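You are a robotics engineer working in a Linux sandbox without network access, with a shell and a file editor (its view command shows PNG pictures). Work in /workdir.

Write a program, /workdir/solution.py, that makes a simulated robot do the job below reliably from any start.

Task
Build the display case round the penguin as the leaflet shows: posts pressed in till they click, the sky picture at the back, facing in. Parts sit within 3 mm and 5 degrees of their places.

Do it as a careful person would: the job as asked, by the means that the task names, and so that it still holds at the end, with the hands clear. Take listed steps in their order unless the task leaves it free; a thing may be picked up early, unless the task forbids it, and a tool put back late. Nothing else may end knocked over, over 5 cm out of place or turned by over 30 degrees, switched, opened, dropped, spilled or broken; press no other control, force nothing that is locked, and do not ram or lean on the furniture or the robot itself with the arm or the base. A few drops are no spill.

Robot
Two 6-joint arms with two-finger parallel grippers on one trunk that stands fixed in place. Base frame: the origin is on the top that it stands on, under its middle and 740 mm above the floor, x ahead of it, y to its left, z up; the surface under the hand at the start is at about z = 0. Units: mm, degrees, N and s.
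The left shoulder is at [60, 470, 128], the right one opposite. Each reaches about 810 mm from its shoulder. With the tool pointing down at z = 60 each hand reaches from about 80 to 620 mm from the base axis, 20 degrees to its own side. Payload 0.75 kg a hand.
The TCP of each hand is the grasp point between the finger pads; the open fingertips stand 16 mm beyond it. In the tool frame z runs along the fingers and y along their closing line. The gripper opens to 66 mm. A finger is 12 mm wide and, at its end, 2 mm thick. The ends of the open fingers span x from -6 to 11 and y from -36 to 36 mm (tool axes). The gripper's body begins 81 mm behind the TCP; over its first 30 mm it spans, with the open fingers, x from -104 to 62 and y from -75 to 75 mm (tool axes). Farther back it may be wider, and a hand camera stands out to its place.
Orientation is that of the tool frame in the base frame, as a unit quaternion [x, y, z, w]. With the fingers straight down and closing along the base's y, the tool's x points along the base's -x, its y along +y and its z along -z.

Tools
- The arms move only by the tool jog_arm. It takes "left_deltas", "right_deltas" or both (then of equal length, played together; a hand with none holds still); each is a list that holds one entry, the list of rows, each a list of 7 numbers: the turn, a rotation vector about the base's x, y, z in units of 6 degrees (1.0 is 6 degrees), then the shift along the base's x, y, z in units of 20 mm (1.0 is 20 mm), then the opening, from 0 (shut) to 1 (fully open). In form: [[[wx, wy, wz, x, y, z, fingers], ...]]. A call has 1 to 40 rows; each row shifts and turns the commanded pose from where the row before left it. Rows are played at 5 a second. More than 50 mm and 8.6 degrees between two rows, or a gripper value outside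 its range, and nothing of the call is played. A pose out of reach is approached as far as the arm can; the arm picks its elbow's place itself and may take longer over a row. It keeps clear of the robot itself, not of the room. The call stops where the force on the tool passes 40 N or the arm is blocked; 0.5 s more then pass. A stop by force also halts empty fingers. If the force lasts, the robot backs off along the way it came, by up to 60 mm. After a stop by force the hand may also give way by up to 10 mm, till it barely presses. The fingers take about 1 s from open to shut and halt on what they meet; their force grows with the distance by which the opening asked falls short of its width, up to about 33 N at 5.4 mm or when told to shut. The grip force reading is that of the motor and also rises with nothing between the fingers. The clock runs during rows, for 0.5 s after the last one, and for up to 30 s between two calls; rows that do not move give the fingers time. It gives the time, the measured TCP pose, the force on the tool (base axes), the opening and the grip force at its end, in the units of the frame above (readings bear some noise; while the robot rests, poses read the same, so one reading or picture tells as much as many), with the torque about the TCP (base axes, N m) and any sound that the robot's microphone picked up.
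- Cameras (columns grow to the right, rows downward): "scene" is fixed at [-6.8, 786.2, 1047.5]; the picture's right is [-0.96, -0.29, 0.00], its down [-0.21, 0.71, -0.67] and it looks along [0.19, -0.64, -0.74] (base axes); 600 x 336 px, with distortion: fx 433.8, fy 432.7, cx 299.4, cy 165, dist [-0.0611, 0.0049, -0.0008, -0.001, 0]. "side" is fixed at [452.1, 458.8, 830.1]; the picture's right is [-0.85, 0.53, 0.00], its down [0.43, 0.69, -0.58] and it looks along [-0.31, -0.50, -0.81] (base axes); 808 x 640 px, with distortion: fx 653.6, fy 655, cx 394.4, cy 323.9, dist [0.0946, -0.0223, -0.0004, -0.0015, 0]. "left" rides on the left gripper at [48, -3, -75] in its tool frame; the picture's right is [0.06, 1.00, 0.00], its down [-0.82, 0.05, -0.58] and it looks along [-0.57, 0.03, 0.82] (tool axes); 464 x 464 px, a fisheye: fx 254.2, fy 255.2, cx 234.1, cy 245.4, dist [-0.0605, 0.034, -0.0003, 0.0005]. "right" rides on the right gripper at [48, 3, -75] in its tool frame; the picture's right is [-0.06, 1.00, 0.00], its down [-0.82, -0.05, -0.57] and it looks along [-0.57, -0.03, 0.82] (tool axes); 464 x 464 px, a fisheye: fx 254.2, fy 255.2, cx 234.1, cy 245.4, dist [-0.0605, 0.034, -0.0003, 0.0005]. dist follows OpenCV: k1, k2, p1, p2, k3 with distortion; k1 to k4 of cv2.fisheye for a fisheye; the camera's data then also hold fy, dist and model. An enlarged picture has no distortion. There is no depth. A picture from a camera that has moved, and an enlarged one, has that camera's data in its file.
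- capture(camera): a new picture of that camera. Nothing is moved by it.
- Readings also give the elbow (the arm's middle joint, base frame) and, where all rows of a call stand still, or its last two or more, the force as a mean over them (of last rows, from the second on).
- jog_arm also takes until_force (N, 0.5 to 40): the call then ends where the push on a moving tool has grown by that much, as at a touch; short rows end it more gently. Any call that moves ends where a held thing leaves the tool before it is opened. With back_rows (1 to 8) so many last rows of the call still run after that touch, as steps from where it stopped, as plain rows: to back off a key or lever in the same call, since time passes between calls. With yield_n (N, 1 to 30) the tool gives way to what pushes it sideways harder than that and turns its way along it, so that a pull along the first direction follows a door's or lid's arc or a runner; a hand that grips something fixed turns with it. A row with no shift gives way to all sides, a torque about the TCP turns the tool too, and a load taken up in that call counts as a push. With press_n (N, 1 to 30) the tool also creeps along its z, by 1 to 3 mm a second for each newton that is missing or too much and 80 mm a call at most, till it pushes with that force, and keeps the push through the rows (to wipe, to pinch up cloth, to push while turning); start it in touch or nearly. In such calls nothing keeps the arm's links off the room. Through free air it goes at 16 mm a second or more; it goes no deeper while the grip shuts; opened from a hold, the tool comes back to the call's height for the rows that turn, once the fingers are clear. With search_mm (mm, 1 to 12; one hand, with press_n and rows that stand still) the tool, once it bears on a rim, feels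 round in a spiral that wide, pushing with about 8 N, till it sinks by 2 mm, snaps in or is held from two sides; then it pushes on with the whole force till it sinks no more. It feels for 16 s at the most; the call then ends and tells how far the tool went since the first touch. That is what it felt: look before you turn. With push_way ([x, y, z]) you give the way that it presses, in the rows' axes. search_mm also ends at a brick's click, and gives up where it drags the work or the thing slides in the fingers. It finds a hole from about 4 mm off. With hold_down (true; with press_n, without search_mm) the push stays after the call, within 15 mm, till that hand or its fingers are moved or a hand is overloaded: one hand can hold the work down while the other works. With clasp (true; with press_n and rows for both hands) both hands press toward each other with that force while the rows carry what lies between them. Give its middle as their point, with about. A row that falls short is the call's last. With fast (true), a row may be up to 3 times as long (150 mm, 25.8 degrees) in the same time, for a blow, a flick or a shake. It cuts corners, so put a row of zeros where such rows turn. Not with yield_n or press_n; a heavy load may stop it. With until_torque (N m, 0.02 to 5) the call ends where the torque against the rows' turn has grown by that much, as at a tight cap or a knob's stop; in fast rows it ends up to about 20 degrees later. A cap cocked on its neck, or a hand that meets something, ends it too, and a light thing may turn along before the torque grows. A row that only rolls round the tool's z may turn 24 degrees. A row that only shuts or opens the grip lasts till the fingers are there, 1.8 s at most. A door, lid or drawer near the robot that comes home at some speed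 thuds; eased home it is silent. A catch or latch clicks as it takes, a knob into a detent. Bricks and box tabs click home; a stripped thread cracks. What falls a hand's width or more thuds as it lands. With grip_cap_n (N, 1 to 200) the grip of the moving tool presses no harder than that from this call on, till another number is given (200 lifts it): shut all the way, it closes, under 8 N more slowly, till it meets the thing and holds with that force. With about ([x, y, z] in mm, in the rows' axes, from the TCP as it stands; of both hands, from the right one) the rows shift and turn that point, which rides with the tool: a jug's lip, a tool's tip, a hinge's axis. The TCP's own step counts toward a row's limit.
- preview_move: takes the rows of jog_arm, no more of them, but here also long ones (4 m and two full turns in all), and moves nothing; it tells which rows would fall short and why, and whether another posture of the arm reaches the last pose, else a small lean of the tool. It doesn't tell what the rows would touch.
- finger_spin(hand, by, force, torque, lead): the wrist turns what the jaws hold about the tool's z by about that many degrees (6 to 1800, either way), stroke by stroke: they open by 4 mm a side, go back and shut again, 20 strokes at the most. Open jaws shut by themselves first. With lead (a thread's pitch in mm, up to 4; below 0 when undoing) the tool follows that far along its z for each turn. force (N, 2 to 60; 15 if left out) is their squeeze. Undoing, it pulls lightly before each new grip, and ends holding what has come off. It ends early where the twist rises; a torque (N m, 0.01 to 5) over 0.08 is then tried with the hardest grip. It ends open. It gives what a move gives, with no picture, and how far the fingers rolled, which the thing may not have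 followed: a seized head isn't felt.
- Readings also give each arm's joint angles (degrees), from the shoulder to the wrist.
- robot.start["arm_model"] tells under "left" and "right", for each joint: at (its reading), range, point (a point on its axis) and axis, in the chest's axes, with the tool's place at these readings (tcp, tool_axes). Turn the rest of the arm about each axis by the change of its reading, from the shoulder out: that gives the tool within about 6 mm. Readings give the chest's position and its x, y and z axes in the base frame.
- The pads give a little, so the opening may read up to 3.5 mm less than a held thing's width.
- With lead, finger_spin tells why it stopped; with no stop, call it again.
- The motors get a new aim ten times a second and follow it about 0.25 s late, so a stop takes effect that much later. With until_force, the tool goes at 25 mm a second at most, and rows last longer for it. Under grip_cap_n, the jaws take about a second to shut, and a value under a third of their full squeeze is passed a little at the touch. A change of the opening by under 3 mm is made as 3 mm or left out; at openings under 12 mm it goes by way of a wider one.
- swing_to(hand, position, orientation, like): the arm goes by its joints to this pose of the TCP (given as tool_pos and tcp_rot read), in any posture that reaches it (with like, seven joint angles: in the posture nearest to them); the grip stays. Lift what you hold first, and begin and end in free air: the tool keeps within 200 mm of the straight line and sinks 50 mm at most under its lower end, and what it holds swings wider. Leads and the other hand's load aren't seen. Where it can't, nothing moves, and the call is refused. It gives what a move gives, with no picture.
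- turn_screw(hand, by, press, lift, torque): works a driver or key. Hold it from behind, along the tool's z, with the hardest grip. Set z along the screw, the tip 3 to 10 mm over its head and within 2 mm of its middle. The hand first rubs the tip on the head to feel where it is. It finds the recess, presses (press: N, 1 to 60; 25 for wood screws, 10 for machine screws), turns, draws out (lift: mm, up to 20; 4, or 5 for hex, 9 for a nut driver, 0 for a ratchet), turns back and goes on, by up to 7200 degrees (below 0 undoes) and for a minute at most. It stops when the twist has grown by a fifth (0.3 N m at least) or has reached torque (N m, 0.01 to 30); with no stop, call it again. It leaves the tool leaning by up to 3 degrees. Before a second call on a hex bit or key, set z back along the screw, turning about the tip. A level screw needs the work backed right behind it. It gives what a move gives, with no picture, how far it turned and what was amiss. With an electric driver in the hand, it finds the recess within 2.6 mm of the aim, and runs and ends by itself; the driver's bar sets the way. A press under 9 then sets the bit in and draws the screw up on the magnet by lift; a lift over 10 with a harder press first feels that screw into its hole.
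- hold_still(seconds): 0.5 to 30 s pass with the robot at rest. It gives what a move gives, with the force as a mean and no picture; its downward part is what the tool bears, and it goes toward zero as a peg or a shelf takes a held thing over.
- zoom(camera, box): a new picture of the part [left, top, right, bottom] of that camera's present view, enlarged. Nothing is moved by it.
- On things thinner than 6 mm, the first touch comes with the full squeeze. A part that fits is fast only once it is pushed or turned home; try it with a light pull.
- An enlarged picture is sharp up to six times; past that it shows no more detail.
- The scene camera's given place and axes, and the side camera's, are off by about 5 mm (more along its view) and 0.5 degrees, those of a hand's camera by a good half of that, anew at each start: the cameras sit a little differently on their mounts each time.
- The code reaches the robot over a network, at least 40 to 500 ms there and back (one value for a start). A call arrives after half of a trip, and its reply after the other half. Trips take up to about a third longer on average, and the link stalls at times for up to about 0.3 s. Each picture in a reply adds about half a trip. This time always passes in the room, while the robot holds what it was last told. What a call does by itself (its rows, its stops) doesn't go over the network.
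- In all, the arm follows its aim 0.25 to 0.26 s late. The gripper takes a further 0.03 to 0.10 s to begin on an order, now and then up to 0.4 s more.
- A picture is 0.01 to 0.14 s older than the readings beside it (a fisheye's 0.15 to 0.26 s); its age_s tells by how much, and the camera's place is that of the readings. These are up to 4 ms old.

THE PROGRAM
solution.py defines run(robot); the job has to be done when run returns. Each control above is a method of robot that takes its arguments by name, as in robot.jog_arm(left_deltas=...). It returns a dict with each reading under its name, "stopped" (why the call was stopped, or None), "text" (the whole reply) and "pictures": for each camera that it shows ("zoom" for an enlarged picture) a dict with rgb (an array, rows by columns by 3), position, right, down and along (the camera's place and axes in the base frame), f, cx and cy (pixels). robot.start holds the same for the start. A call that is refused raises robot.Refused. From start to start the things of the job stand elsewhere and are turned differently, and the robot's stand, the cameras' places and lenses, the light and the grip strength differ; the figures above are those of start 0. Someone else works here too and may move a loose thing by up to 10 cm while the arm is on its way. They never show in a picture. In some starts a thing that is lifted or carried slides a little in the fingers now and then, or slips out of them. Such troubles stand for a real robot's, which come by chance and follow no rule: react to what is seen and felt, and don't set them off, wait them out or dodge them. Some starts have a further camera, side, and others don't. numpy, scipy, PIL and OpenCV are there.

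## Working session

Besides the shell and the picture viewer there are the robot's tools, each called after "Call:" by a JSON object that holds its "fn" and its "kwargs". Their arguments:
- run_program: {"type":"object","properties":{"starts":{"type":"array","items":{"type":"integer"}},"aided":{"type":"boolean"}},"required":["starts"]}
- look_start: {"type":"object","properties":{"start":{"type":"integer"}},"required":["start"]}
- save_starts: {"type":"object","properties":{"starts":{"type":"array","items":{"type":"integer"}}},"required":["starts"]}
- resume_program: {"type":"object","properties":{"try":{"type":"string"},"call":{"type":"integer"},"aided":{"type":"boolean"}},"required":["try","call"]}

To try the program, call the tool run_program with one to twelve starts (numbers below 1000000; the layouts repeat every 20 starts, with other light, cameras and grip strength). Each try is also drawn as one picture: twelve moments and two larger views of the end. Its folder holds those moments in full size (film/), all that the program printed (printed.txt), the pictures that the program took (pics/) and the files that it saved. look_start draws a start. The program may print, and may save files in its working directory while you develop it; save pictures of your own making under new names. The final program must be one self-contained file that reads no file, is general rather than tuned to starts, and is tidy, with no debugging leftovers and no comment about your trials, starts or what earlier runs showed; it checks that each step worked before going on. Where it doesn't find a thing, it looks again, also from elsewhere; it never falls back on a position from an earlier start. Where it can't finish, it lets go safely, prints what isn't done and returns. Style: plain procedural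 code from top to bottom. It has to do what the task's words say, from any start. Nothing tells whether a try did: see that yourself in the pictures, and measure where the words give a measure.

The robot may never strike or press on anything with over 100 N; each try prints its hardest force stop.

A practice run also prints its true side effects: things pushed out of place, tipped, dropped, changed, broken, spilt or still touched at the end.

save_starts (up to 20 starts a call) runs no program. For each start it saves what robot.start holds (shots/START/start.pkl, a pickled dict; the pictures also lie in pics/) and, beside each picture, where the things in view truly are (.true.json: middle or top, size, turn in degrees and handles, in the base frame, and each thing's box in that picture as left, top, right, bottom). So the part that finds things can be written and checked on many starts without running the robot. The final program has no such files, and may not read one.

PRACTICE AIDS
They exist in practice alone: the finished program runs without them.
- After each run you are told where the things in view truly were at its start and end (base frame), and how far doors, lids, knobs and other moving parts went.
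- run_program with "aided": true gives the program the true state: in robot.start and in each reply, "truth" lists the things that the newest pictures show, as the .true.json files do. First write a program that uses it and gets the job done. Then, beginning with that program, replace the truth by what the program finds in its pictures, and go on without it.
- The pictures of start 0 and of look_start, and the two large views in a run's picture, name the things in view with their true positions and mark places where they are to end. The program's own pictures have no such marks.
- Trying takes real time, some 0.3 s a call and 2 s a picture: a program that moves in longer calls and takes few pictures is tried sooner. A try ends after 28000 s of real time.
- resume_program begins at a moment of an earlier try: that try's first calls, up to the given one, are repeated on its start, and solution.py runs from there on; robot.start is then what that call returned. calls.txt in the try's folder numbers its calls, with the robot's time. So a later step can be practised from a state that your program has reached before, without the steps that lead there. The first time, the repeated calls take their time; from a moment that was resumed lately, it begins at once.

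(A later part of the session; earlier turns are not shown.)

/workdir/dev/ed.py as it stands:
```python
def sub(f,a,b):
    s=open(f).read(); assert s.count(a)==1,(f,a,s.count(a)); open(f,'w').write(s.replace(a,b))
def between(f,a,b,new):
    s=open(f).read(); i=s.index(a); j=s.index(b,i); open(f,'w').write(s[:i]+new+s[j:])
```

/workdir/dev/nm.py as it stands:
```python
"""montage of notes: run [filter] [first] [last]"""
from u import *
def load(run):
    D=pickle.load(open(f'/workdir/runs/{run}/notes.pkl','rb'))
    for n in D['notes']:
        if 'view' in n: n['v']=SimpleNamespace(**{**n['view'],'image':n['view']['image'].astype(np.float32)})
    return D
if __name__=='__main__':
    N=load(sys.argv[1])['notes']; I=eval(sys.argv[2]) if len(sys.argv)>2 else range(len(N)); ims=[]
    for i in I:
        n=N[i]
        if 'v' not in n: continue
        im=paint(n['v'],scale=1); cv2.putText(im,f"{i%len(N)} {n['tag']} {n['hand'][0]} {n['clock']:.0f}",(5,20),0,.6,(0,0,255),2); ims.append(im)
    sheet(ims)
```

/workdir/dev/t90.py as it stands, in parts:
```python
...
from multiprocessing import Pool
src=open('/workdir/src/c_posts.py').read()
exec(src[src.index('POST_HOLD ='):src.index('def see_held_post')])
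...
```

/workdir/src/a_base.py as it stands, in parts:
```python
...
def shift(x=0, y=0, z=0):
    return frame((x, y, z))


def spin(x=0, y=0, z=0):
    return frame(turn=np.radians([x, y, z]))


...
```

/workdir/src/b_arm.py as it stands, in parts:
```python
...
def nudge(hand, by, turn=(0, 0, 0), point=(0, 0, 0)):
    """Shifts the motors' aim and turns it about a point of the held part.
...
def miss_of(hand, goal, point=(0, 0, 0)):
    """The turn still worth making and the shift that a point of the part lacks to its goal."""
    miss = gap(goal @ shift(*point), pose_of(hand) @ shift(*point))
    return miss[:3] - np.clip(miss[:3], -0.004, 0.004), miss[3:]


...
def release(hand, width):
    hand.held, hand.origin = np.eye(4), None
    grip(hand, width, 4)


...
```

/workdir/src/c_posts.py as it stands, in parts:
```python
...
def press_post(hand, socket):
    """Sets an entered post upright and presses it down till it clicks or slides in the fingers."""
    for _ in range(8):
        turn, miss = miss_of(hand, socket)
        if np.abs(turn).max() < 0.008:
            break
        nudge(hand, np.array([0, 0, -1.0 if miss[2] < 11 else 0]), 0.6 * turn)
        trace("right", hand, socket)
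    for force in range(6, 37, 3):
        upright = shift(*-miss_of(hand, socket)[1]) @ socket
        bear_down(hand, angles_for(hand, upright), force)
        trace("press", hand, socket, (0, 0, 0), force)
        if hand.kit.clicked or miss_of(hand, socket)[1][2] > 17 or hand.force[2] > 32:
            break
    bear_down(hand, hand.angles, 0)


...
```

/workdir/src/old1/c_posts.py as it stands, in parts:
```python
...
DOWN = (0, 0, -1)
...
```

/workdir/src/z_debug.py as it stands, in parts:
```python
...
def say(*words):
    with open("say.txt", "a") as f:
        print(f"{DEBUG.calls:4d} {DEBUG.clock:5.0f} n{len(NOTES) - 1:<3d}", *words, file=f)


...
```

View /workdir/runs/031_start304/film.png

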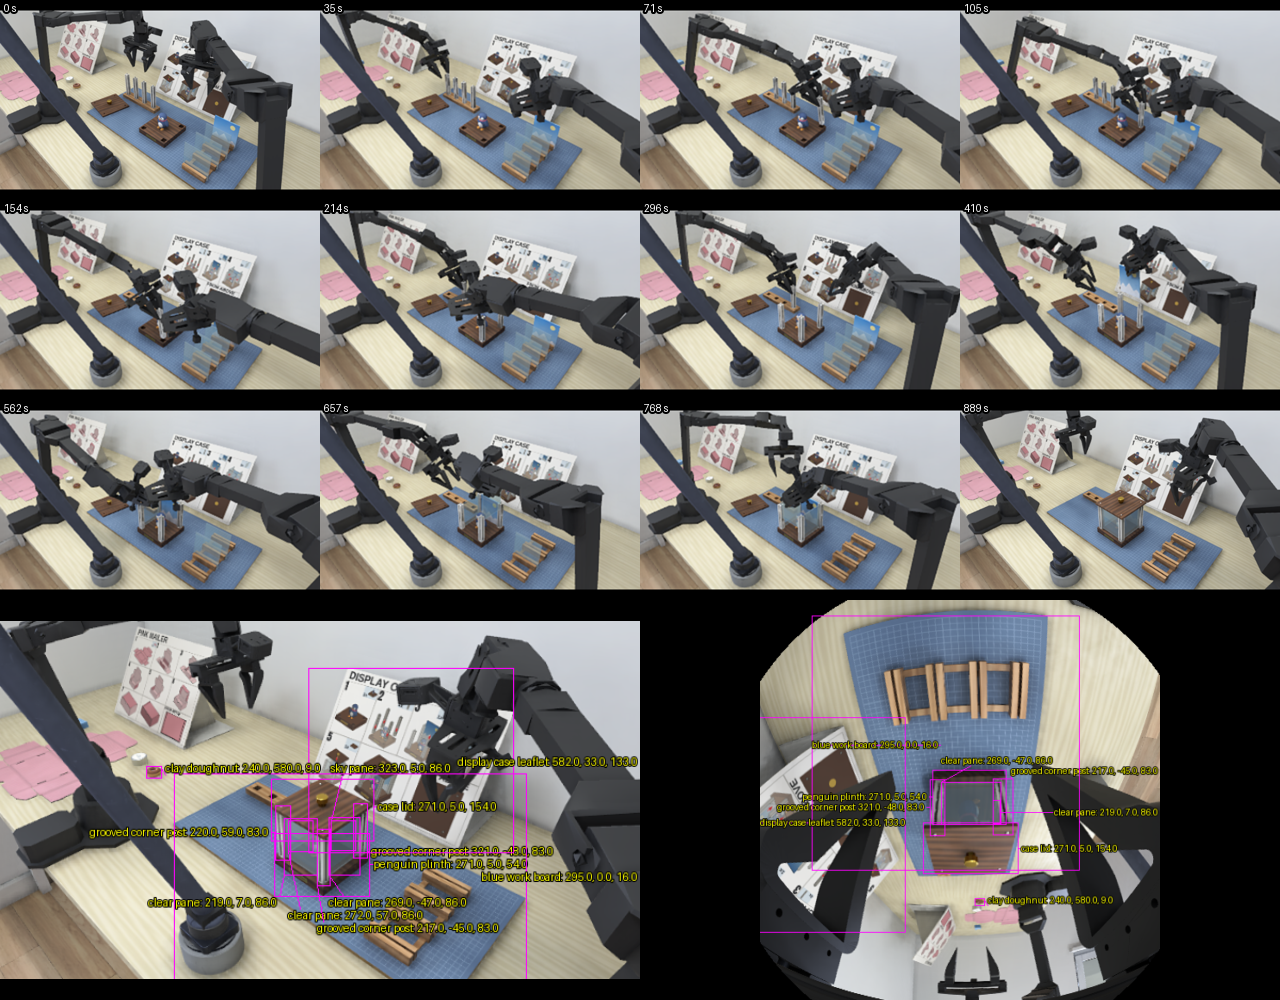

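```bash
cd /workdir; ls runs/031_start304 runs/031_start304/film; ls shots | head -30; ls shots/0 shots/0/pics 2>/dev/null; python3 -c "
import json,glob
f=sorted(glob.glob('/workdir/shots/*/pics/*side*.true.json')+glob.glob('/workdir/shots/*/*side*.true.json'))[0]; print(f); print(open(f).read()[:3000])"
```

```text
runs/031_start304:
calls.txt
film
film.png
notes.pkl
pics
printed.txt
say.txt
solution.py

runs/031_start304/film:
00_0s.png
01_35s.png
02_71s.png
03_105s.png
04_154s.png
05_214s.png
06_296s.png
07_410s.png
08_562s.png
09_657s.png
10_768s.png
11_889s.png
0
1
10
11
12
13
14
15
16
17
18
19
2
3
4
5
6
7
8
9
shots/0:
pics
start.pkl

shots/0/pics:
000_left.json
000_left.png
000_left.true.json
000_right.json
000_right.png
000_right.true.json
000_scene.json
000_scene.png
000_scene.true.json
000_side.json
000_side.png
000_side.true.json
/workdir/shots/0/pics/000_side.true.json
{"time_s": 0.0, "things": [{"name": "sky pane", "centre": [370.0, -215.0, 68.0], "size": [96.0, 3.0, 109.0], "yaw": -90.0, "tilt": 0, "foot_top_z": [13.0, 122.0], "box": [178, 237, 222, 326]}, {"name": "clear pane", "centre": [310.0, -215.0, 68.0], "size": [96.0, 3.0, 109.0], "yaw": -90.0, "tilt": 0, "foot_top_z": [13.0, 122.0], "box": [231, 251, 257, 310]}, {"name": "clear pane", "centre": [250.0, -215.0, 68.0], "size": [96.0, 3.0, 109.0], "yaw": -90.0, "tilt": 0, "foot_top_z": [13.0, 122.0], "box": [255, 208, 290, 281]}, {"name": "clear pane", "centre": [190.0, -215.0, 68.0], "size": [96.0, 3.0, 109.0], "yaw": -90.0, "tilt": 0, "foot_top_z": [13.0, 122.0], "box": [290, 193, 318, 246]}, {"name": "case lid", "centre": [154.0, 174.0, 22.0], "size": [132.0, 132.0, 26.0], "yaw": 0.0, "tilt": 0, "foot_top_z": [9.0, 35.0], "box": [401, 375, 536, 499]}, {"name": "grooved corner post", "centre": [355.0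, 290.0, 75.0], "size": [16.0, 16.0, 131.0], "yaw": -90.0, "tilt": 0, "foot_top_z": [9.0, 140.0], "box": [373, 552, 394, 600]}, {"name": "grooved corner post", "centre": [355.0, 235.0, 75.0], "size": [16.0, 16.0, 131.0], "yaw": -90.0, "tilt": 0, "foot_top_z": [9.0, 140.0], "box": [348, 507, 370, 557]}, {"name": "grooved corner post", "centre": [355.0, 180.0, 75.0], "size": [16.0, 16.0, 131.0], "yaw": -90.0, "tilt": 0, "foot_top_z": [9.0, 140.0], "box": [324, 465, 348, 519]}, {"name": "grooved corner post", "centre": [355.0, 125.0, 75.0], "size": [16.0, 16.0, 131.0], "yaw": -90.0, "tilt": 0, "foot_top_z": [9.0, 140.0], "box": [301, 428, 327, 482]}, {"name": "penguin plinth", "centre": [275.0, 0.0, 54.0], "size": [132.0, 132.0, 89.0], "yaw": -90.0, "tilt": 0, "foot_top_z": [9.0, 98.0], "box": [277, 344, 378, 435]}, {"name": "blue work board", "centre": [295.0, 0.0, 16.0], "size": [680.0, 300.0, 31.0], "yaw": -90.0, "tilt": 0, "foot_top_z": [0.0, 31.0], "box": [130, 203, 551, 657]}, {"name": "display case leaflet", "centre": [577.0, 21.0, 133.0], "size": [420.0, 193.0, 265.0], "yaw": -92.0, "tilt": 0, "foot_top_z": [0.0, 265.0], "box": [-32, 287, 263, 662]}]}
```

```bash
cd /workdir/src; PYTHONPATH=../dev python3 - <<'EOF'
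from ed import *
sub('c_posts.py','nudge(hand, np.array([0, 0, -1.0 if miss[2] < 11 else 0]), 0.6 * turn)','nudge(hand, (*0.6 * miss[:2], -1.0 if miss[2] < 11 else 0), 0.6 * turn)')
sub('c_posts.py','upright = shift(*-miss_of(hand, socket)[1]) @ socket','upright = shift(z=-miss_of(hand, socket)[1][2]) @ socket')
EOF
cat > x10.py <<'EOF'


import inspect
plain_glide, plain_press, plain_peck = glide, press_post, peck
RNG = np.random.default_rng()
STATE = dict(posts=0, skip=int(RNG.integers(4)) + 1, lid=0)


def glide(hand, goal, *a, **k):
    caller = inspect.stack()[1].function
    if caller == "take_post":
        d = RNG.uniform([-2, 6, -5], [2, 19, 5])
        goal = shift(0, d[0], d[1]) @ goal @ spin(y=d[2])
        say("INJECT", d)
    if caller == "take_pane":
        d = RNG.uniform([-4, 4, -6], [4, 13, 6])
        goal = shift(0, d[0], d[1]) @ goal @ spin(y=d[2])
        say("INJECT", d)
    if caller == "reach_lid":
        d = RNG.uniform([-2, 0, -4], [2, 4, 4])
        goal = shift(0, 0, d[1]) @ goal @ shift(d[0]) @ spin(y=d[2])
        say("INJECT", d)
    return plain_glide(hand, goal, *a, **k)


plain_bear = bear_down


def bear_down(hand, angles, force, *a):
    if inspect.stack()[1].function == "press_post" and STATE["posts"] == STATE["skip"]:
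        force = 0
    return plain_bear(hand, angles, force, *a)


def press_post(hand, socket):
    STATE["posts"] += 1
    plain_press(hand, socket)


def peck(hand, goal, point, tries):
    if inspect.stack()[1].function == "set_lid" and not STATE["lid"]:
        STATE["lid"] = 1
        say("INJECT lid amiss")
        d = RNG.uniform(0, 6.28)
        plain_glide(hand, shift(4.5 * np.cos(d), 4.5 * np.sin(d), 7) @ goal, DOWN, 1.6, limit=4)
        bear_down(hand, hand.angles, 0)
        release(hand, 40)
        return True
    return plain_peck(hand, goal, point, tries)
EOF
PYTHONPATH=../dev python3 - <<'EOF'
from ed import *
sub('x10.py','''    return plain_glide(hand, goal, *a, **k)
''','''    if caller == "set_lid" and hand.origin is None:
        return True
    return plain_glide(hand, goal, *a, **k)
''')
EOF
./mk x10.py
```

```text
unused []
long lines [1063, 1442]
```

Call:
{"fn": "run_program", "kwargs": {"starts": [308,311,312,313,314,315]}}

```text
start 308: the program ran to its end; ended at 974 s after 856 calls; force stops 0; side effects: none; picture: runs/032_start308/film.png
truly, at the start (base frame, mm): sky pane middle [370.0, -165.0, 68.0], turned -90.0 degrees; clear pane middle [310.0, -165.0, 68.0], turned -90.0 degrees; clear pane middle [250.0, -165.0, 68.0], turned -90.0 degrees; clear pane middle [190.0, -165.0, 68.0], turned -90.0 degrees; case lid middle [228.0, 353.0, 22.0], turned 89.0 degrees; grooved corner post middle [355.0, 340.0, 75.0], turned -90.0 degrees; grooved corner post middle [355.0, 285.0, 75.0], turned -90.0 degrees; grooved corner post middle [355.0, 230.0, 75.0], turned -90.0 degrees; grooved corner post middle [355.0, 175.0, 75.0], turned -90.0 degrees; penguin plinth middle [275.0, 50.0, 54.0], turned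 -90.0 degrees; blue work board middle [295.0, 50.0, 16.0], turned -90.0 degrees; display case leaflet middle [576.0, 70.0, 133.0], turned -89.0 degrees
truly, at the end (base frame, mm): sky pane middle [326.0, 52.0, 86.0], turned -90.0 degrees; clear pane middle [275.0, -1.0, 86.0], turned 180.0 degrees; clear pane middle [222.0, 52.0, 86.0], turned -90.0 degrees; clear pane middle [275.0, 104.0, 86.0], turned 0.0 degrees; case lid middle [275.0, 51.0, 154.0], turned 90.0 degrees; grooved corner post middle [326.0, -1.0, 83.0], turned -90.0 degrees; grooved corner post middle [222.0, 0.0, 83.0], turned -90.0 degrees; grooved corner post middle [223.0, 104.0, 83.0], turned -90.0 degrees; grooved corner post middle [327.0, 103.0, 83.0], turned -90.0 degrees; penguin plinth middle [275.0, 51.0, 54.0], turned -90.0 degrees; blue work board middle [295.0, 50.0, 16.0], turned -90.0 degrees; display case leaflet middle [576.0, 70.0, 133.0], turned -89.0 degrees; clay doughnut middle [240.0, 630.0, 9.0], turned 90.0 degrees
truly, parts that move: pink mailer right inner wall turns from 90 (shut) to 0 (open) degrees: 0 at the start, 0 to 0 on the way, 0 at the end; pink mailer right wall top turns from 90 (shut) to 0 (open) degrees: 0 at the start, 0 to 0 on the way, 0 at the end; pink mailer right lid wing turns from 90 (shut) to 0 (open) degrees: 0 at the start, 0 to 0 on the way, 0 at the end; pink mailer right outer wall turns from 90 (shut) to 0 (open) degrees: -0 at the start, -0 to -0 on the way, -0 at the end
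The display case is built.

start 311: the program ran to its end; ended at 934 s after 828 calls; force stops 0; side effects: none; picture: runs/032_start311/film.png
truly, at the start (base frame, mm): sky pane middle [420.0, -165.0, 68.0], turned -90.0 degrees; clear pane middle [360.0, -165.0, 68.0], turned -90.0 degrees; clear pane middle [300.0, -165.0, 68.0], turned -90.0 degrees; clear pane middle [240.0, -165.0, 68.0], turned -90.0 degrees; case lid middle [247.0, 271.0, 22.0], turned -17.0 degrees; grooved corner post middle [405.0, 340.0, 75.0], turned -90.0 degrees; grooved corner post middle [405.0, 285.0, 75.0], turned -90.0 degrees; grooved corner post middle [405.0, 230.0, 75.0], turned -90.0 degrees; grooved corner post middle [405.0, 175.0, 75.0], turned -90.0 degrees; penguin plinth middle [325.0, 50.0, 54.0], turned -90.0 degrees; blue work board middle [345.0, 50.0, 16.0], turned -90.0 degrees; display case leaflet middle [628.0, -31.0, 133.0], turned -94.0 degrees
truly, at the end (base frame, mm): sky pane middle [377.0, 51.0, 86.0], turned -90.0 degrees; clear pane middle [325.0, -2.0, 86.0], turned -180.0 degrees; clear pane middle [272.0, 51.0, 86.0], turned -90.0 degrees; clear pane middle [325.0, 102.0, 86.0], turned 0.0 degrees; case lid middle [325.0, 50.0, 154.0], turned 0.0 degrees; grooved corner post middle [377.0, -1.0, 83.0], turned -90.0 degrees; grooved corner post middle [273.0, -2.0, 83.0], turned -90.0 degrees; grooved corner post middle [272.0, 102.0, 83.0], turned -90.0 degrees; grooved corner post middle [376.0, 102.0, 83.0], turned -90.0 degrees; penguin plinth middle [324.0, 50.0, 54.0], turned -90.0 degrees; blue work board middle [345.0, 50.0, 16.0], turned -90.0 degrees; display case leaflet middle [628.0, -31.0, 133.0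], turned -94.0 degrees; clay doughnut middle [290.0, 630.0, 9.0], turned 90.0 degrees
The display case is built.

start 312: the program ran to its end; ended at 1024 s after 779 calls; force stops 0; side effects: none; picture: runs/032_start312/film.png
truly, at the start (base frame, mm): sky pane middle [370.0, -265.0, 68.0], turned -90.0 degrees; clear pane middle [310.0, -265.0, 68.0], turned -90.0 degrees; clear pane middle [250.0, -265.0, 68.0], turned -90.0 degrees; clear pane middle [190.0, -265.0, 68.0], turned -90.0 degrees; case lid middle [229.0, 256.0, 22.0], turned -1.0 degrees; grooved corner post middle [355.0, 240.0, 75.0], turned -90.0 degrees; grooved corner post middle [355.0, 185.0, 75.0], turned -90.0 degrees; grooved corner post middle [355.0, 130.0, 75.0], turned -90.0 degrees; grooved corner post middle [355.0, 75.0, 75.0], turned -90.0 degrees; penguin plinth middle [275.0, -50.0, 54.0], turned -90.0 degrees; blue work board middle [295.0, -50.0, 16.0], turned -90.0 degrees; display case leaflet middle [582.0, -56.0, 133.0], turned -89.0 degrees
truly, at the end (base frame, mm): sky pane middle [327.0, -49.0, 86.0], turned -90.0 degrees; clear pane middle [276.0, -101.0, 86.0], turned -179.0 degrees; clear pane middle [223.0, -49.0, 86.0], turned -90.0 degrees; clear pane middle [276.0, 3.0, 86.0], turned -180.0 degrees; case lid middle [276.0, -50.0, 154.0], turned 0.0 degrees; grooved corner post middle [328.0, -101.0, 83.0], turned -90.0 degrees; grooved corner post middle [224.0, -102.0, 83.0], turned -90.0 degrees; grooved corner post middle [223.0, 2.0, 83.0], turned -90.0 degrees; grooved corner post middle [327.0, 3.0, 83.0], turned -90.0 degrees; penguin plinth middle [276.0, -49.0, 54.0], turned -90.0 degrees; blue work board middle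 [295.0, -50.0, 16.0], turned -90.0 degrees; display case leaflet middle [582.0, -56.0, 133.0], turned -89.0 degrees; clay doughnut middle [240.0, 530.0, 9.0], turned 90.0 degrees
truly, parts that move: pink mailer right inner wall turns from 90 (shut) to 0 (open) degrees: 0 at the start, 0 to 0 on the way, 0 at the end; pink mailer right wall top turns from 90 (shut) to 0 (open) degrees: 0 at the start, 0 to 0 on the way, 0 at the end; pink mailer right back ear turns from 90 (shut) to 0 (open) degrees: 0 at the start, 0 to 0 on the way, 0 at the end
The display case is built.

start 313: the program ran to its end; ended at 1061 s after 720 calls; force stops 0; side effects: none; picture: runs/032_start313/film.png
truly, at the start (base frame, mm): sky pane middle [370.0, -215.0, 68.0], turned -90.0 degrees; clear pane middle [310.0, -215.0, 68.0], turned -90.0 degrees; clear pane middle [250.0, -215.0, 68.0], turned -90.0 degrees; clear pane middle [190.0, -215.0, 68.0], turned -90.0 degrees; case lid middle [248.0, 181.0, 22.0], turned 91.0 degrees; grooved corner post middle [355.0, 290.0, 75.0], turned -90.0 degrees; grooved corner post middle [355.0, 235.0, 75.0], turned -90.0 degrees; grooved corner post middle [355.0, 180.0, 75.0], turned -90.0 degrees; grooved corner post middle [355.0, 125.0, 75.0], turned -90.0 degrees; penguin plinth middle [275.0, 0.0, 54.0], turned -90.0 degrees; blue work board middle [295.0, 0.0, 16.0], turned -90.0 degrees; display case leaflet middle [561.0, -11.0, 133.0], turned -90.0 degrees
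truly, at the end (base frame, mm): sky pane middle [326.0, 4.0, 86.0], turned -90.0 degrees; clear pane middle [275.0, -48.0, 86.0], turned -180.0 degrees; clear pane middle [223.0, 3.0, 86.0], turned -90.0 degrees; clear pane middle [274.0, 56.0, 86.0], turned 0.0 degrees; case lid middle [273.0, 3.0, 154.0], turned 90.0 degrees; grooved corner post middle [326.0, -48.0, 83.0], turned -90.0 degrees; grooved corner post middle [222.0, -49.0, 83.0], turned -90.0 degrees; grooved corner post middle [222.0, 55.0, 83.0], turned -90.0 degrees; grooved corner post middle [326.0, 56.0, 83.0], turned -89.0 degrees; penguin plinth middle [274.0, 3.0, 54.0], turned -90.0 degrees; blue work board middle [295.0, 1.0, 16.0], turned -90.0 degrees; display case leaflet middle [561.0, -11.0, 133.0], turned -90.0 degrees; clay doughnut middle [240.0, 580.0, 9.0], turned 90.0 degrees
The display case is built.

start 314: the program ran to its end; ended at 978 s after 769 calls; force stops 0; side effects: none; picture: runs/032_start314/film.png
truly, at the start (base frame, mm): sky pane middle [420.0, -165.0, 68.0], turned -90.0 degrees; clear pane middle [360.0, -165.0, 68.0], turned -90.0 degrees; clear pane middle [300.0, -165.0, 68.0], turned -90.0 degrees; clear pane middle [240.0, -165.0, 68.0], turned -90.0 degrees; case lid middle [239.0, 232.0, 22.0], turned 95.0 degrees; grooved corner post middle [405.0, 340.0, 75.0], turned -90.0 degrees; grooved corner post middle [405.0, 285.0, 75.0], turned -90.0 degrees; grooved corner post middle [405.0, 230.0, 75.0], turned -90.0 degrees; grooved corner post middle [405.0, 175.0, 75.0], turned -90.0 degrees; penguin plinth middle [325.0, 50.0, 54.0], turned -90.0 degrees; blue work board middle [345.0, 50.0, 16.0], turned -90.0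 degrees; display case leaflet middle [638.0, 78.0, 133.0], turned -89.0 degrees
truly, at the end (base frame, mm): sky pane middle [377.0, 51.0, 86.0], turned -90.0 degrees; clear pane middle [326.0, -2.0, 86.0], turned -180.0 degrees; clear pane middle [273.0, 51.0, 86.0], turned -90.0 degrees; clear pane middle [325.0, 103.0, 86.0], turned 0.0 degrees; case lid middle [326.0, 51.0, 154.0], turned 90.0 degrees; grooved corner post middle [377.0, -1.0, 83.0], turned -89.0 degrees; grooved corner post middle [273.0, -1.0, 83.0], turned -89.0 degrees; grooved corner post middle [273.0, 103.0, 83.0], turned -90.0 degrees; grooved corner post middle [377.0, 103.0, 83.0], turned -90.0 degrees; penguin plinth middle [325.0, 51.0, 54.0], turned -90.0 degrees; blue work board middle [345.0, 50.0, 16.0], turned -90.0 degrees; display case leaflet middle [638.0, 78.0, 133.0], turned -89.0 degrees; clay doughnut middle [290.0, 630.0, 9.0], turned 90.0 degrees
The display case is built.

start 315: the program ran to its end; ended at 912 s after 794 calls; force stops 0; side effects: none; picture: runs/032_start315/film.png
truly, at the start (base frame, mm): sky pane middle [370.0, -215.0, 68.0], turned -90.0 degrees; clear pane middle [310.0, -215.0, 68.0], turned -90.0 degrees; clear pane middle [250.0, -215.0, 68.0], turned -90.0 degrees; clear pane middle [190.0, -215.0, 68.0], turned -90.0 degrees; case lid middle [247.0, 255.0, 22.0], turned -10.0 degrees; grooved corner post middle [355.0, 290.0, 75.0], turned -90.0 degrees; grooved corner post middle [355.0, 235.0, 75.0], turned -90.0 degrees; grooved corner post middle [355.0, 180.0, 75.0], turned -90.0 degrees; grooved corner post middle [355.0, 125.0, 75.0], turned -90.0 degrees; penguin plinth middle [275.0, 0.0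, 54.0], turned -90.0 degrees; blue work board middle [295.0, 0.0, 16.0], turned -90.0 degrees; display case leaflet middle [590.0, 2.0, 133.0], turned -89.0 degrees
truly, at the end (base frame, mm): sky pane middle [326.0, 1.0, 86.0], turned -91.0 degrees; clear pane middle [273.0, -51.0, 86.0], turned 180.0 degrees; clear pane middle [222.0, 2.0, 86.0], turned -90.0 degrees; clear pane middle [275.0, 53.0, 86.0], turned 0.0 degrees; case lid middle [275.0, 1.0, 154.0], turned 0.0 degrees; grooved corner post middle [326.0, -51.0, 83.0], turned -90.0 degrees; grooved corner post middle [222.0, -50.0, 83.0], turned -90.0 degrees; grooved corner post middle [222.0, 54.0, 83.0], turned -90.0 degrees; grooved corner post middle [326.0, 53.0, 83.0], turned -90.0 degrees; penguin plinth middle [274.0, 1.0, 54.0], turned -90.0 degrees; blue work board middle [295.0, 0.0, 16.0], turned -90.0 degrees; display case leaflet middle [590.0, 2.0, 133.0], turned -89.0 degrees; clay doughnut middle [240.0, 580.0, 9.0], turned 90.0 degrees
The display case is built.
```

```bash
cd /workdir; dev/sm 032; grep -hE "INJECT|  top |snap" runs/032_start308/say.txt | cut -c1-110 | head -40
```

```text
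308: P P <134  n38 NOT IN> P P | backr <329  n92 NOT IN> | leftl | rightr <530  n143 NOT IN> | frontr h0.147 | LID     [-0.18 -0.05 0.21 -1.43 -2.14 6.91]    [-0.08 0.04 0.06 0.69 -0.67 -0.2 ]
311: P P P <195  n53 NOT IN> P | backr | leftl | rightr | frontr <579  n142 !! right None stopped in row 7 (right hand): the held thing left the tool; the commanded pose is now the measured one> <581  n142 RETRY a part has slipped out of the right hand> | frontr <626  n156 NOT IN> | LID     [-0.03 -0.06 -0.11 -0.9 2.35 6.61]    [-0.02 -0.01 0.01 0.71 -0.54 -0.16]
312: P <79  n23 NOT IN> P P P | backr | leftr | rightr | frontr | LID     [-0.14 0.05 -0.11 -0.52 3.04 6.82]    [-0.11 0.05 0.01 0.73 -0.69 -0.17]
313: P <84  n23 NOT IN> P P P | backr | leftl | rightr | frontr | LID <674  n164 !! left None stopped in row 4 (left hand): the held thing left the tool; the commanded pose is now the measured one>     [-0.02 0.01 -0. -0.7 -0.26 -0.22]
314: P P <138  n38 NOT IN> P P | backr | leftl | rightr | frontr | LID     [-0.12 -0.05 -0.23 -2.09 1.8 6.88]    [-0.02 -0. 0.01 0.66 -0.22 -0.18]
315: P P P P <257  n68 NOT IN> | backr <334  n92 NOT IN> | leftl | rightr | frontr | LID     [-0.13 0. 0.28 -0.45 -2.33 6.71]    [-0.09 0.07 -0.02 0.67 -0.59 -0.21]
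  21    33 n5   INJECT [-1.19  9.83  3.06]
  67    83 n18     !! left snap None
  76    98 n20  INJECT [-1.98 12.09  2.73]
 168   194 n48     !! left snap None
 177   208 n50  INJECT [ 1.91 11.41  3.47]
 231   267 n63     !! left snap None
 240   280 n65  INJECT [-0.01 12.27  4.13]
 287   330 n78     !! left snap None
 305   357 n81  INJECT [-1.28  7.52 -5.86]
 412   469 n111 INJECT [ 0.83  6.02 -5.02]
 505   572 n132 INJECT [ 1.29 11.43 -5.53]
 611   684 n162 INJECT [-0.45  5.56 -3.18]
 702   785 n184 INJECT [ 0.09  1.21 -3.71]
 727   817 n189 INJECT [-1.52  2.76 -1.14]
 771   870 n199 INJECT lid amiss
 791   896 n205 INJECT [1.46 1.82 1.3 ]
```

```bash
cd /workdir; grep -E "press|clicked|top" runs/032_start308/say.txt | cut -c1-110 | head -50; echo; sed -n '/PANE front/,/LID/p' runs/032_start311/say.txt | cut -c1-170 | head -70
```

```text
  64    80 n18    press  l -0.0 0.0 -0.2 | -1.1 1.6 -13.1 F -2.4 2.3 4.9 w 15.2 6
  65    81 n18    press  l 0.2 0.3 -0.1 | -1.1 1.6 -13.5 F -2.3 2.9 11.1 w 15.2 9
  66    82 n18    press  l 0.4 0.2 -0.0 | -0.8 1.2 -13.7 F -1.6 1.8 13.3 w 15.2 12
  67    83 n18    press  l 0.4 0.3 0.0 | -0.7 1.2 -14.4 F 0.8 0.6 17.0 w 15.2 15
  68    85 n18  clicked True
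 119   145 n33    press  l -0.1 -0.0 0.1 | -0.1 1.6 -12.9 F -1.9 5.6 0.4 w 15.2 6
 120   146 n33    press  l -0.2 0.0 0.1 | -0.2 1.3 -12.9 F -3.2 5.0 1.2 w 15.2 9
 121   147 n33    press  l -0.2 0.0 0.1 | -0.1 1.2 -12.9 F -1.5 4.8 -0.1 w 15.2 12
 122   148 n33    press  l -0.2 0.0 0.1 | -0.0 1.1 -12.9 F -1.5 5.1 0.0 w 15.2 15
 123   149 n33    press  l -0.2 0.0 0.1 | -0.0 1.0 -12.9 F -2.0 5.3 -0.1 w 15.2 18
 124   150 n33    press  l -0.2 0.0 0.1 | 0.1 0.9 -12.8 F -1.3 4.7 -0.2 w 15.2 21
 125   152 n33    press  l -0.2 0.0 0.1 | 0.1 0.9 -12.8 F -0.7 3.5 -0.3 w 15.2 24
 126   152 n33    press  l -0.2 0.0 0.1 | 0.1 0.9 -12.7 F -2.4 3.8 0.2 w 15.2 27
 127   154 n33    press  l -0.2 0.0 0.1 | 0.1 0.8 -12.7 F -1.9 3.9 0.8 w 15.2 30
 128   155 n33    press  l -0.2 0.0 0.1 | 0.2 0.7 -12.7 F -1.0 3.5 0.5 w 15.2 33
 129   156 n33    press  l -0.2 0.0 0.1 | 0.2 0.7 -12.7 F -1.6 3.1 0.5 w 15.2 36
 164   189 n48    press  l 0.1 0.2 0.2 | -0.6 1.4 -13.2 F -1.3 4.3 5.9 w 15.2 6
 165   190 n48    press  l 0.1 0.3 -0.1 | -0.5 0.6 -13.5 F -1.5 2.5 12.4 w 15.2 9
 166   192 n48    press  l 0.2 0.1 0.0 | -0.3 -0.0 -13.5 F -1.6 2.1 13.3 w 15.2 12
 167   193 n48    press  l 0.2 0.1 0.0 | -0.3 -0.2 -13.6 F -0.7 2.4 17.4 w 15.2 15
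 168   194 n48    press  l 0.4 0.1 -0.1 | -1.0 0.4 -14.7 F -1.6 3.1 19.9 w 15.2 18
 169   195 n48  clicked True
 226   261 n63    press  l 0.3 -0.0 -0.1 | -0.7 0.7 -13.2 F -1.5 0.6 2.7 w 15.2 6
 227   262 n63    press  l 0.4 0.3 0.3 | -1.0 0.9 -13.3 F -0.9 2.1 10.1 w 15.2 9
 228   263 n63    press  l 0.2 0.1 0.0 | -0.9 0.3 -13.3 F 1.2 0.2 12.3 w 15.2 12
 229   264 n63    press  l 0.3 0.3 0.2 | -0.7 0.7 -13.5 F -0.9 1.9 15.6 w 15.2 15
 230   266 n63    press  l 0.6 0.1 0.1 | -0.8 1.1 -13.7 F -0.8 2.5 18.6 w 15.2 18
 231   267 n63    press  l 0.7 0.1 0.1 | -0.9 1.5 -14.9 F -1.4 2.7 23.6 w 15.2 21
 232   268 n63  clicked True
 284   327 n78    press  l 0.3 0.5 0.4 | -1.6 3.3 -13.7 F -2.4 3.3 6.5 w 15.2 6
 285   328 n78    press  l 0.3 0.4 0.3 | -0.9 2.3 -13.9 F -1.9 2.2 12.4 w 15.2 9
 286   329 n78    press  l 0.4 0.2 0.0 | -0.7 1.8 -14.0 F -2.7 2.5 14.2 w 15.2 12
 287   330 n78    press  l 0.4 0.2 -0.1 | -0.6 1.7 -14.4 F 0.1 -1.6 16.7 w 15.2 15
 288   331 n78  clicked True

 556   620 n140 PANE front right [ 0.   0.  90.1]
 564   632 n142 INJECT [0.12 8.06 3.6 ]
 565   634 n142   glide  r 1.7 0.5 0.1 | -3.1 -14.1 22.6 F -2.4 -1.0 -0.5 0
 566   635 n142   glide  r 0.6 0.5 0.2 | -2.1 -10.2 16.9 F -2.7 -1.5 -0.5 0
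 567   636 n142   glide  r 0.5 0.5 -0.1 | -0.6 -7.0 10.4 F -2.0 -3.0 0.5 0
 568   637 n142   glide  r 0.4 0.1 -0.0 | 0.5 -3.1 6.5 F -2.3 -2.0 1.4 0.5
 569   638 n142   glide  r 0.5 -0.0 -0.1 | 0.6 -1.5 5.8 F -0.6 -1.3 0.1 2.4
 570   639 n142   glide  r 0.3 -0.1 -0.0 | 1.3 -0.8 2.8 F -2.3 -0.9 0.6 2.1
 571   640 n142   glide  r 0.3 -0.3 -0.1 | 1.1 0.3 2.8 F 0.5 -0.3 1.9 3.0
 572   641 n142   glide  r 0.5 -0.3 -0.2 | 1.6 0.9 2.3 F 0.5 -0.5 2.1 3.6
 573   642 n142   glide  r 0.4 -0.3 -0.2 | 0.9 0.7 1.0 F -0.1 -0.1 0.4 3.6
 574   643 n142   glide  r 0.2 -0.2 -0.1 | 0.5 0.6 -0.4 F -0.1 1.3 0.7 3.5
 576   646 n142   taken  r -3.4 -0.1 -0.3 | 0.5 1.0 6.7 F 1.7 1.0 3.6 w 1.8 27.8
 579   651 n142    !! right None stopped in row 7 (right hand): the held thing left the tool; the commanded pose is now the measured one
 581   655 n142 RETRY a part has slipped out of the right hand
 587   663 n143 case [-0.   -0.   -0.13  0.43 -0.34 -0.  ] e 32 0.52
 587   663 n143 PANE front right [ 0.   0.  90.1]
 595   674 n145 INJECT [-0.71  7.23  3.62]
 596   675 n145   glide  r 1.6 0.4 -0.1 | -5.2 -15.4 22.3 F -3.2 -2.9 0.1 0
 597   676 n145   glide  r 0.8 0.4 -0.0 | -3.5 -10.6 18.2 F -2.6 -1.8 0.8 0.5
 598   677 n145   glide  r 0.4 0.4 0.1 | -1.1 -6.9 13.3 F -2.9 -2.8 -0.4 0.5
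 599   678 n145   glide  r 0.3 0.0 0.0 | 0.9 -3.5 9.3 F -2.2 -2.0 0.4 1.6
 600   679 n145   glide  r 0.4 -0.1 0.1 | 1.7 -0.8 6.2 F -0.5 -1.2 1.9 2.2
 601   680 n145   glide  r 0.8 -0.4 0.0 | 1.8 1.5 5.5 F 0.2 0.7 1.6 3.5
 602   681 n145   glide  r 0.5 -0.3 -0.1 | 1.0 0.6 3.8 F 1.3 0.9 2.1 4.3
 603   682 n145   glide  r 0.3 -0.2 0.1 | 1.0 0.8 1.6 F 1.1 1.1 1.6 3.7
 604   683 n145   glide  r 0.1 -0.1 -0.0 | 0.6 0.4 -1.1 F 0.0 -0.8 1.1 2.5
 606   686 n145   taken  r -3.5 -0.1 0.1 | -0.3 0.1 5.0 F 0.4 -0.2 3.1 w 1.8 28.5
 616   696 n150 posts [-0.   -0.   -0.22 -0.03  0.54  0.  ] e 156 0.77
 616   696 n150 posts [ 0.    0.    0.34 -0.75 -0.47 -0.  ] e 125 0.77
 616   696 n150 pane [ 0.1  -3.81 -0.04 15.68 -0.02 -4.96] 8 42 0.89
 617   698 n151   glide  r 2.1 0.1 0.3 | -0.3 14.4 11.8 F -1.5 -4.5 -1.8 0
 618   699 n151   glide  r 1.2 0.1 0.4 | 0.2 10.9 9.6 F -2.8 -5.1 -3.1 0.8
 619   700 n151   glide  r 0.6 0.0 -0.2 | 1.4 8.5 8.9 F 0.5 1.0 -1.9 3.1
 620   702 n151   glide  r 0.4 0.0 -0.3 | 1.6 8.0 2.5 F 4.6 7.5 1.2 0
 621   702 n151   glide  r 0.3 -0.0 -0.3 | 1.3 6.2 0.9 F 3.3 8.9 2.1 0
 622   704 n151   glide  r -0.0 0.0 0.1 | -0.2 4.3 -0.4 F 3.8 7.8 1.8 0
 626   704 n155 posts [-0.   -0.   -0.3   0.76  0.57  0.  ] e 152 0.76
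 626   704 n155 posts [-0.   -0.    0.1  -0.23 -0.16  0.  ] e 145 0.78
 626   704 n155 pane [ 0.1   0.11 -0.    0.    0.03  0.35] 51 51 0.94
 626   704 n156 NOT IN
 633   709 n160 posts [-0.   -0.   -0.08  0.22  0.16  0.  ] e 157 0.78
 633   709 n160 posts [-0.   -0.    0.28 -0.64 -0.42  0.  ] e 133 0.76
 633   709 n160 pane [ 0.18 -0.24  0.   -0.17  0.07 -0.23] 39 39 1.0
 634   711 n161   glide  r -0.0 0.5 -0.3 | -1.4 0.5 29.5 F 3.6 7.5 3.4 3.4
 635   713 n161   glide  r 0.1 0.2 -0.4 | 1.2 0.6 25.9 F 4.2 8.7 2.9 2.8
 636   714 n161   glide  r 0.1 0.2 -0.4 | 1.2 0.2 22.6 F 4.3 9.1 3.7 2.4
 637   715 n161   glide  r 0.1 0.0 -0.5 | 1.3 -0.8 20.2 F 3.3 7.0 2.3 3.0
 638   716 n161   glide  r 0.2 0.1 -0.6 | 1.4 -0.7 18.4 F 3.6 7.2 3.3 4.3
 639   717 n161   glide  r 0.4 -0.0 -0.2 | 0.7 -0.8 15.6 F 3.7 7.7 2.8 4.5
 640   718 n161   glide  r 0.3 -0.1 -0.4 | 0.9 -0.7 13.0 F 3.9 7.8 2.9 4.9
 641   719 n161   glide  r 0.2 -0.1 -0.2 | -0.5 -0.5 11.9 F 3.5 6.8 2.8 6.8
 642   720 n161   glide  r 0.2 -0.1 -0.1 | -0.9 -0.3 10.7 F 2.7 6.0 2.6 8.5
 643   721 n161   glide  r 0.3 -0.2 -0.1 | -0.1 0.2 6.9 F 2.1 6.1 2.4 7.7
 644   722 n161   glide  r 0.3 -0.2 -0.1 | -0.2 0.1 7.0 F 2.8 6.2 2.2 10.8
 645   723 n161   glide  r -0.0 0.0 -0.1 | -0.8 -0.7 0.9 F 3.5 8.3 2.2 7.7
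 646   724 n161   glide  r 0.1 0.0 0.2 | -2.0 -0.3 -3.2 F -1.9 -1.0 -1.1 4.9
 650   724 n165 posts [-0.   -0.   -0.35  0.68  0.35  0.  ] e 155 0.78
 650   724 n165 posts [-0.   -0.    0.27 -0.61 -0.39  0.  ] e 132 0.79
 650   724 n165 pane [ 0.18  0.26  0.02 -0.09  0.06 -0.  ] 46 46 0.85
 651   727 n166   glide  r -0.0 0.1 0.6 | -3.1 -0.3 10.7 F -0.7 -1.8 -0.4 1.7
 652   728 n166   glide  r 0.5 -0.0 0.3 | -0.5 1.6 11.9 F 0.4 2.7 1.8 4.5
 653   729 n166   glide  r 0.1 -0.1 0.0 | 0.6 0.2 11.4 F 3.2 6.1 0.6 5.6
 654   730 n166   glide  r 0.0 0.0 -0.0 | 0.7 -0.2 8.4 F 3.7 7.6 1.7 4.1
 655   731 n166   glide  r 0.1 -0.1 -0.1 | 1.0 0.0 8.5 F 4.0 5.2 1.2 5.9
 656   732 n166   glide  r -0.0 -0.0 -0.2 | 0.8 -0.7 5.0 F 4.5 8.0 2.4 4.0
 657   733 n166   glide  r -0.0 -0.0 -0.2 | 1.0 -0.7 3.8 F 3.7 7.4 2.1 4.4
 658   734 n166   glide  r -0.0 0.0 -0.4 | 0.6 -0.5 1.7 F 3.6 6.8 1.5 3.9
 659   735 n166   glide  r 0.1 -0.0 0.0 | 0.2 -0.2 0.3 F 3.1 7.4 1.5 3.7
 660   736 n166   glide  r 0.2 -0.1 -0.2 | 0.3 -0.6 6.9 F 3.3 6.3 2.2 0.6
```

```bash
cd /workdir; sed -n '/ LID/,$p' runs/032_start313/say.txt | cut -c1-170 | grep -v knob; grep -nE "^ *(57[5-9]|58[01])\b" runs/032_start311/calls.txt | cut -c1-400;  grep -A8 "129   156" runs/032_start308/say.txt
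```

```text
 644   932 n160 LID
 650   945 n161 lid [ 0.64 -0.17  0.57 -0.6  -0.53  1.09] e 89 0.99
 653   950 n162 lid [-1.56  1.08 -0.7  -0.5   1.17 -0.01] e 77 0.94
 655   954 n162 lid [ 0.84 -2.12  0.27  4.09  0.63  0.73] e 13 0.15
 658   960 n163 lid [ 1.04  1.07  0.11 -7.35  1.86  4.26] e 64 0.73
 661   965 n164 lid [ 4.12 -4.17  3.55  1.06  3.63  5.99] e 56 0.68
 663   968 n164 lid [ 0.59  2.94 -2.25  0.6  -0.24 -1.77] e 52 0.60
 663   968 n164 INJECT [0.64 2.54 1.79]
 664   970 n164   glide  l -0.6 -1.6 0.5 | -15.1 7.8 24.4 F -1.9 2.4 -1.1 0
 665   972 n164   glide  l -0.4 -0.7 0.4 | -9.5 6.7 19.6 F -2.2 2.0 0.8 0
 666   973 n164   glide  l -0.4 -0.7 0.3 | -5.1 4.6 14.2 F -2.2 1.9 0.9 0
 667   975 n164   glide  l 0.0 -0.1 0.3 | -3.5 2.4 9.4 F -2.4 2.3 0.2 0.6
 668   976 n164   glide  l -0.2 -0.3 0.3 | -1.6 1.0 6.4 F -1.6 2.0 0.3 1.6
 669   978 n164   glide  l -0.2 -0.2 0.5 | -0.4 0.1 3.7 F -1.5 1.9 1.0 1.6
 670   979 n164   glide  l -0.4 -0.5 0.4 | 0.8 -0.8 2.8 F -1.4 1.6 1.0 1.8
 671   980 n164   glide  l -0.4 -0.6 0.5 | 1.6 -1.6 2.3 F 0.4 -0.4 1.6 2.2
 672   982 n164   glide  l -0.5 -0.5 0.2 | 2.1 -1.3 1.8 F 0.6 -0.5 2.6 2.9
 673   983 n164   glide  l -0.4 -0.5 0.1 | 2.1 -1.1 0.4 F -0.5 1.3 0.3 2.8
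 674   985 n164    !! left None stopped in row 4 (left hand): the held thing left the tool; the commanded pose is now the measured one
 676   989 n164   taken  l 0.9 0.7 0.1 | 1.2 -0.6 2.4 F 2.0 -1.5 0.1 w 19.7 30.5
 686  1006 n168 posts [ 0.   -0.   -0.5  -0.22  0.32 -0.  ] e 305 0.76
 686  1006 n168 lid [ -6.86  -0.64  -0.36  -2.32  -5.7  -12.42] e 133 0.74
 687  1008 n169   glide  l -4.5 -0.6 0.1 | -2.9 -2.7 12.4 F -2.3 5.7 -3.2 10.2
 688  1010 n169   glide  l -2.7 -0.3 0.3 | -1.7 -2.2 7.8 F -2.6 6.0 -2.1 8.6
 689  1011 n169   glide  l -1.0 -0.5 0.2 | -0.4 -1.9 5.7 F -2.2 5.1 -4.1 9.5
 690  1012 n169   glide  l -1.0 -0.6 0.2 | -0.0 -2.1 5.0 F -0.2 1.4 -0.7 11.4
 691  1014 n169   glide  l -0.9 -0.3 0.2 | -1.1 -2.3 3.8 F -1.6 1.3 -1.2 12.5
 692  1015 n169   glide  l -0.7 -0.2 0.2 | -0.9 -1.6 2.3 F -0.9 -1.3 0.8 12.7
 693  1016 n169   glide  l -0.4 -0.1 0.3 | -0.3 -0.1 1.6 F -0.6 0.0 1.1 13.1
 694  1018 n169   glide  l -0.3 -0.1 0.3 | -0.2 0.2 1.1 F 0.8 -0.9 0.5 13.8
 695  1019 n169   glide  l 0.1 -0.2 -0.4 | -0.1 0.5 -1.7 F -2.0 2.0 -0.4 12.3
 701  1026 n173 posts [-0.   -0.    0.04 -0.03  0.08 -0.  ] e 283 0.80
 701  1026 n173 lid [ 0.24 -0.05  0.23  0.18  0.04 -1.49] e 156 0.87
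 701  1026 n174 INJECT lid amiss
 702  1029 n174   glide  l 0.6 -0.1 -0.2 | 0.5 -2.9 1.7 F 2.4 -7.1 0.7 0
 703  1030 n174   glide  l 0.9 0.1 -0.1 | 0.2 -1.7 -1.7 F 1.7 -5.7 -0.1 0
 705  1034 n174   seated l 73.2 138.9 -11.1 | 1.1 5.0 50.2 F -0.7 2.5 -0.4 w 39.7
 714  1047 n178 posts [-0.   -0.   -0.   -0.01 -0.02 -0.  ] e 200 0.80
 714  1047 n178 lid [-0.02  0.01 -0.01 -0.71 -0.27 -0.22] e 174 0.97
 714  1047 n179 FINAL [-0.02  0.01 -0.   -0.7  -0.26 -0.22]
575:575 644.8 s jog_arm
576:576 646.5 s jog_arm
577:577 646.6 s capture
578:578 649.3 s jog_arm
579:579 651.3 s jog_arm
580:580 652.9 s hold_still
581:581 654.9 s jog_arm
 129   156 n33    press  l -0.2 0.0 0.1 | 0.2 0.7 -12.7 F -1.6 3.1 0.5 w 15.2 36
 132   157 n35  case [-0.    0.    0.01 -0.01 -0.05 -0.  ] e 52 0.95
 134   157 n37  case [-0.   -0.   -0.01  0.02  0.04 -0.  ] e 60 0.91
 134   157 n37  post 0.79 [-3.01 -0.15  0.25  0.33 -6.06  2.13] e 90 0.92
 134   157 n38  NOT IN
 137   161 n40  case [-0.    0.    0.02 -0.03 -0.04 -0.  ] e 51 0.93
 139   161 n42  case [-0.    0.    0.    0.01  0.   -0.  ] e 57 0.90
 139   161 n42  post 0.85 [-3.72 -0.06 -0.24  0.88 -6.85 -9.64] e 91 0.93
 140   165 n43    glide  l -0.6 -0.0 -0.3 | -1.2 -0.1 10.0 F 0.1 1.3 0.2 1.5
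```

```bash
cd /workdir; sed -n '/ LID/,$p' runs/032_start313/say.txt | cut -c1-170 | grep knob; cd dev; python3 nm.py 032_start313 "[161,162,163,164,165,166,167,168]"; ls ../runs/032_start313/pics | tail -60 | grep png | tr '\n' ' '
```

```text
 650   945 n161 knob -0.46984375 [-27.32 182.28  10.09] 0.5671116968859934
 653   950 n162 knob -0.4707545 [-27.82 183.44  10.08] -0.13898724372236584
 655   954 n162 knob 0.17774762 [-23.73 184.08  10.81] 0.12886909279659306
 658   960 n163 knob -0.45322415 [-11.26 261.48  13.26] 0.12269205374728569
 661   965 n164 knob -0.4737638 [-10.19 265.11  19.25] 3.5988563392947213
 663   968 n164 knob -0.36023375 [ -9.59 264.87  17.48] 1.3287333870148519
642_left.png 643_zoom.png 653_right.png 654_zoom.png 655_left.png 656_zoom.png 676_right.png 677_zoom.png 678_left.png 679_zoom.png 700_left.png 701_zoom.png 707_left.png 710_left.png 712_left.png 715_left.png 718_left.png 720_left.png 740_right.png 741_zoom.png 743_right.png 744_zoom.png 755_right.png 756_zoom.png 758_right.png 759_zoom.png 769_right.png 770_zoom.png 772_right.png 773_zoom.png 
```

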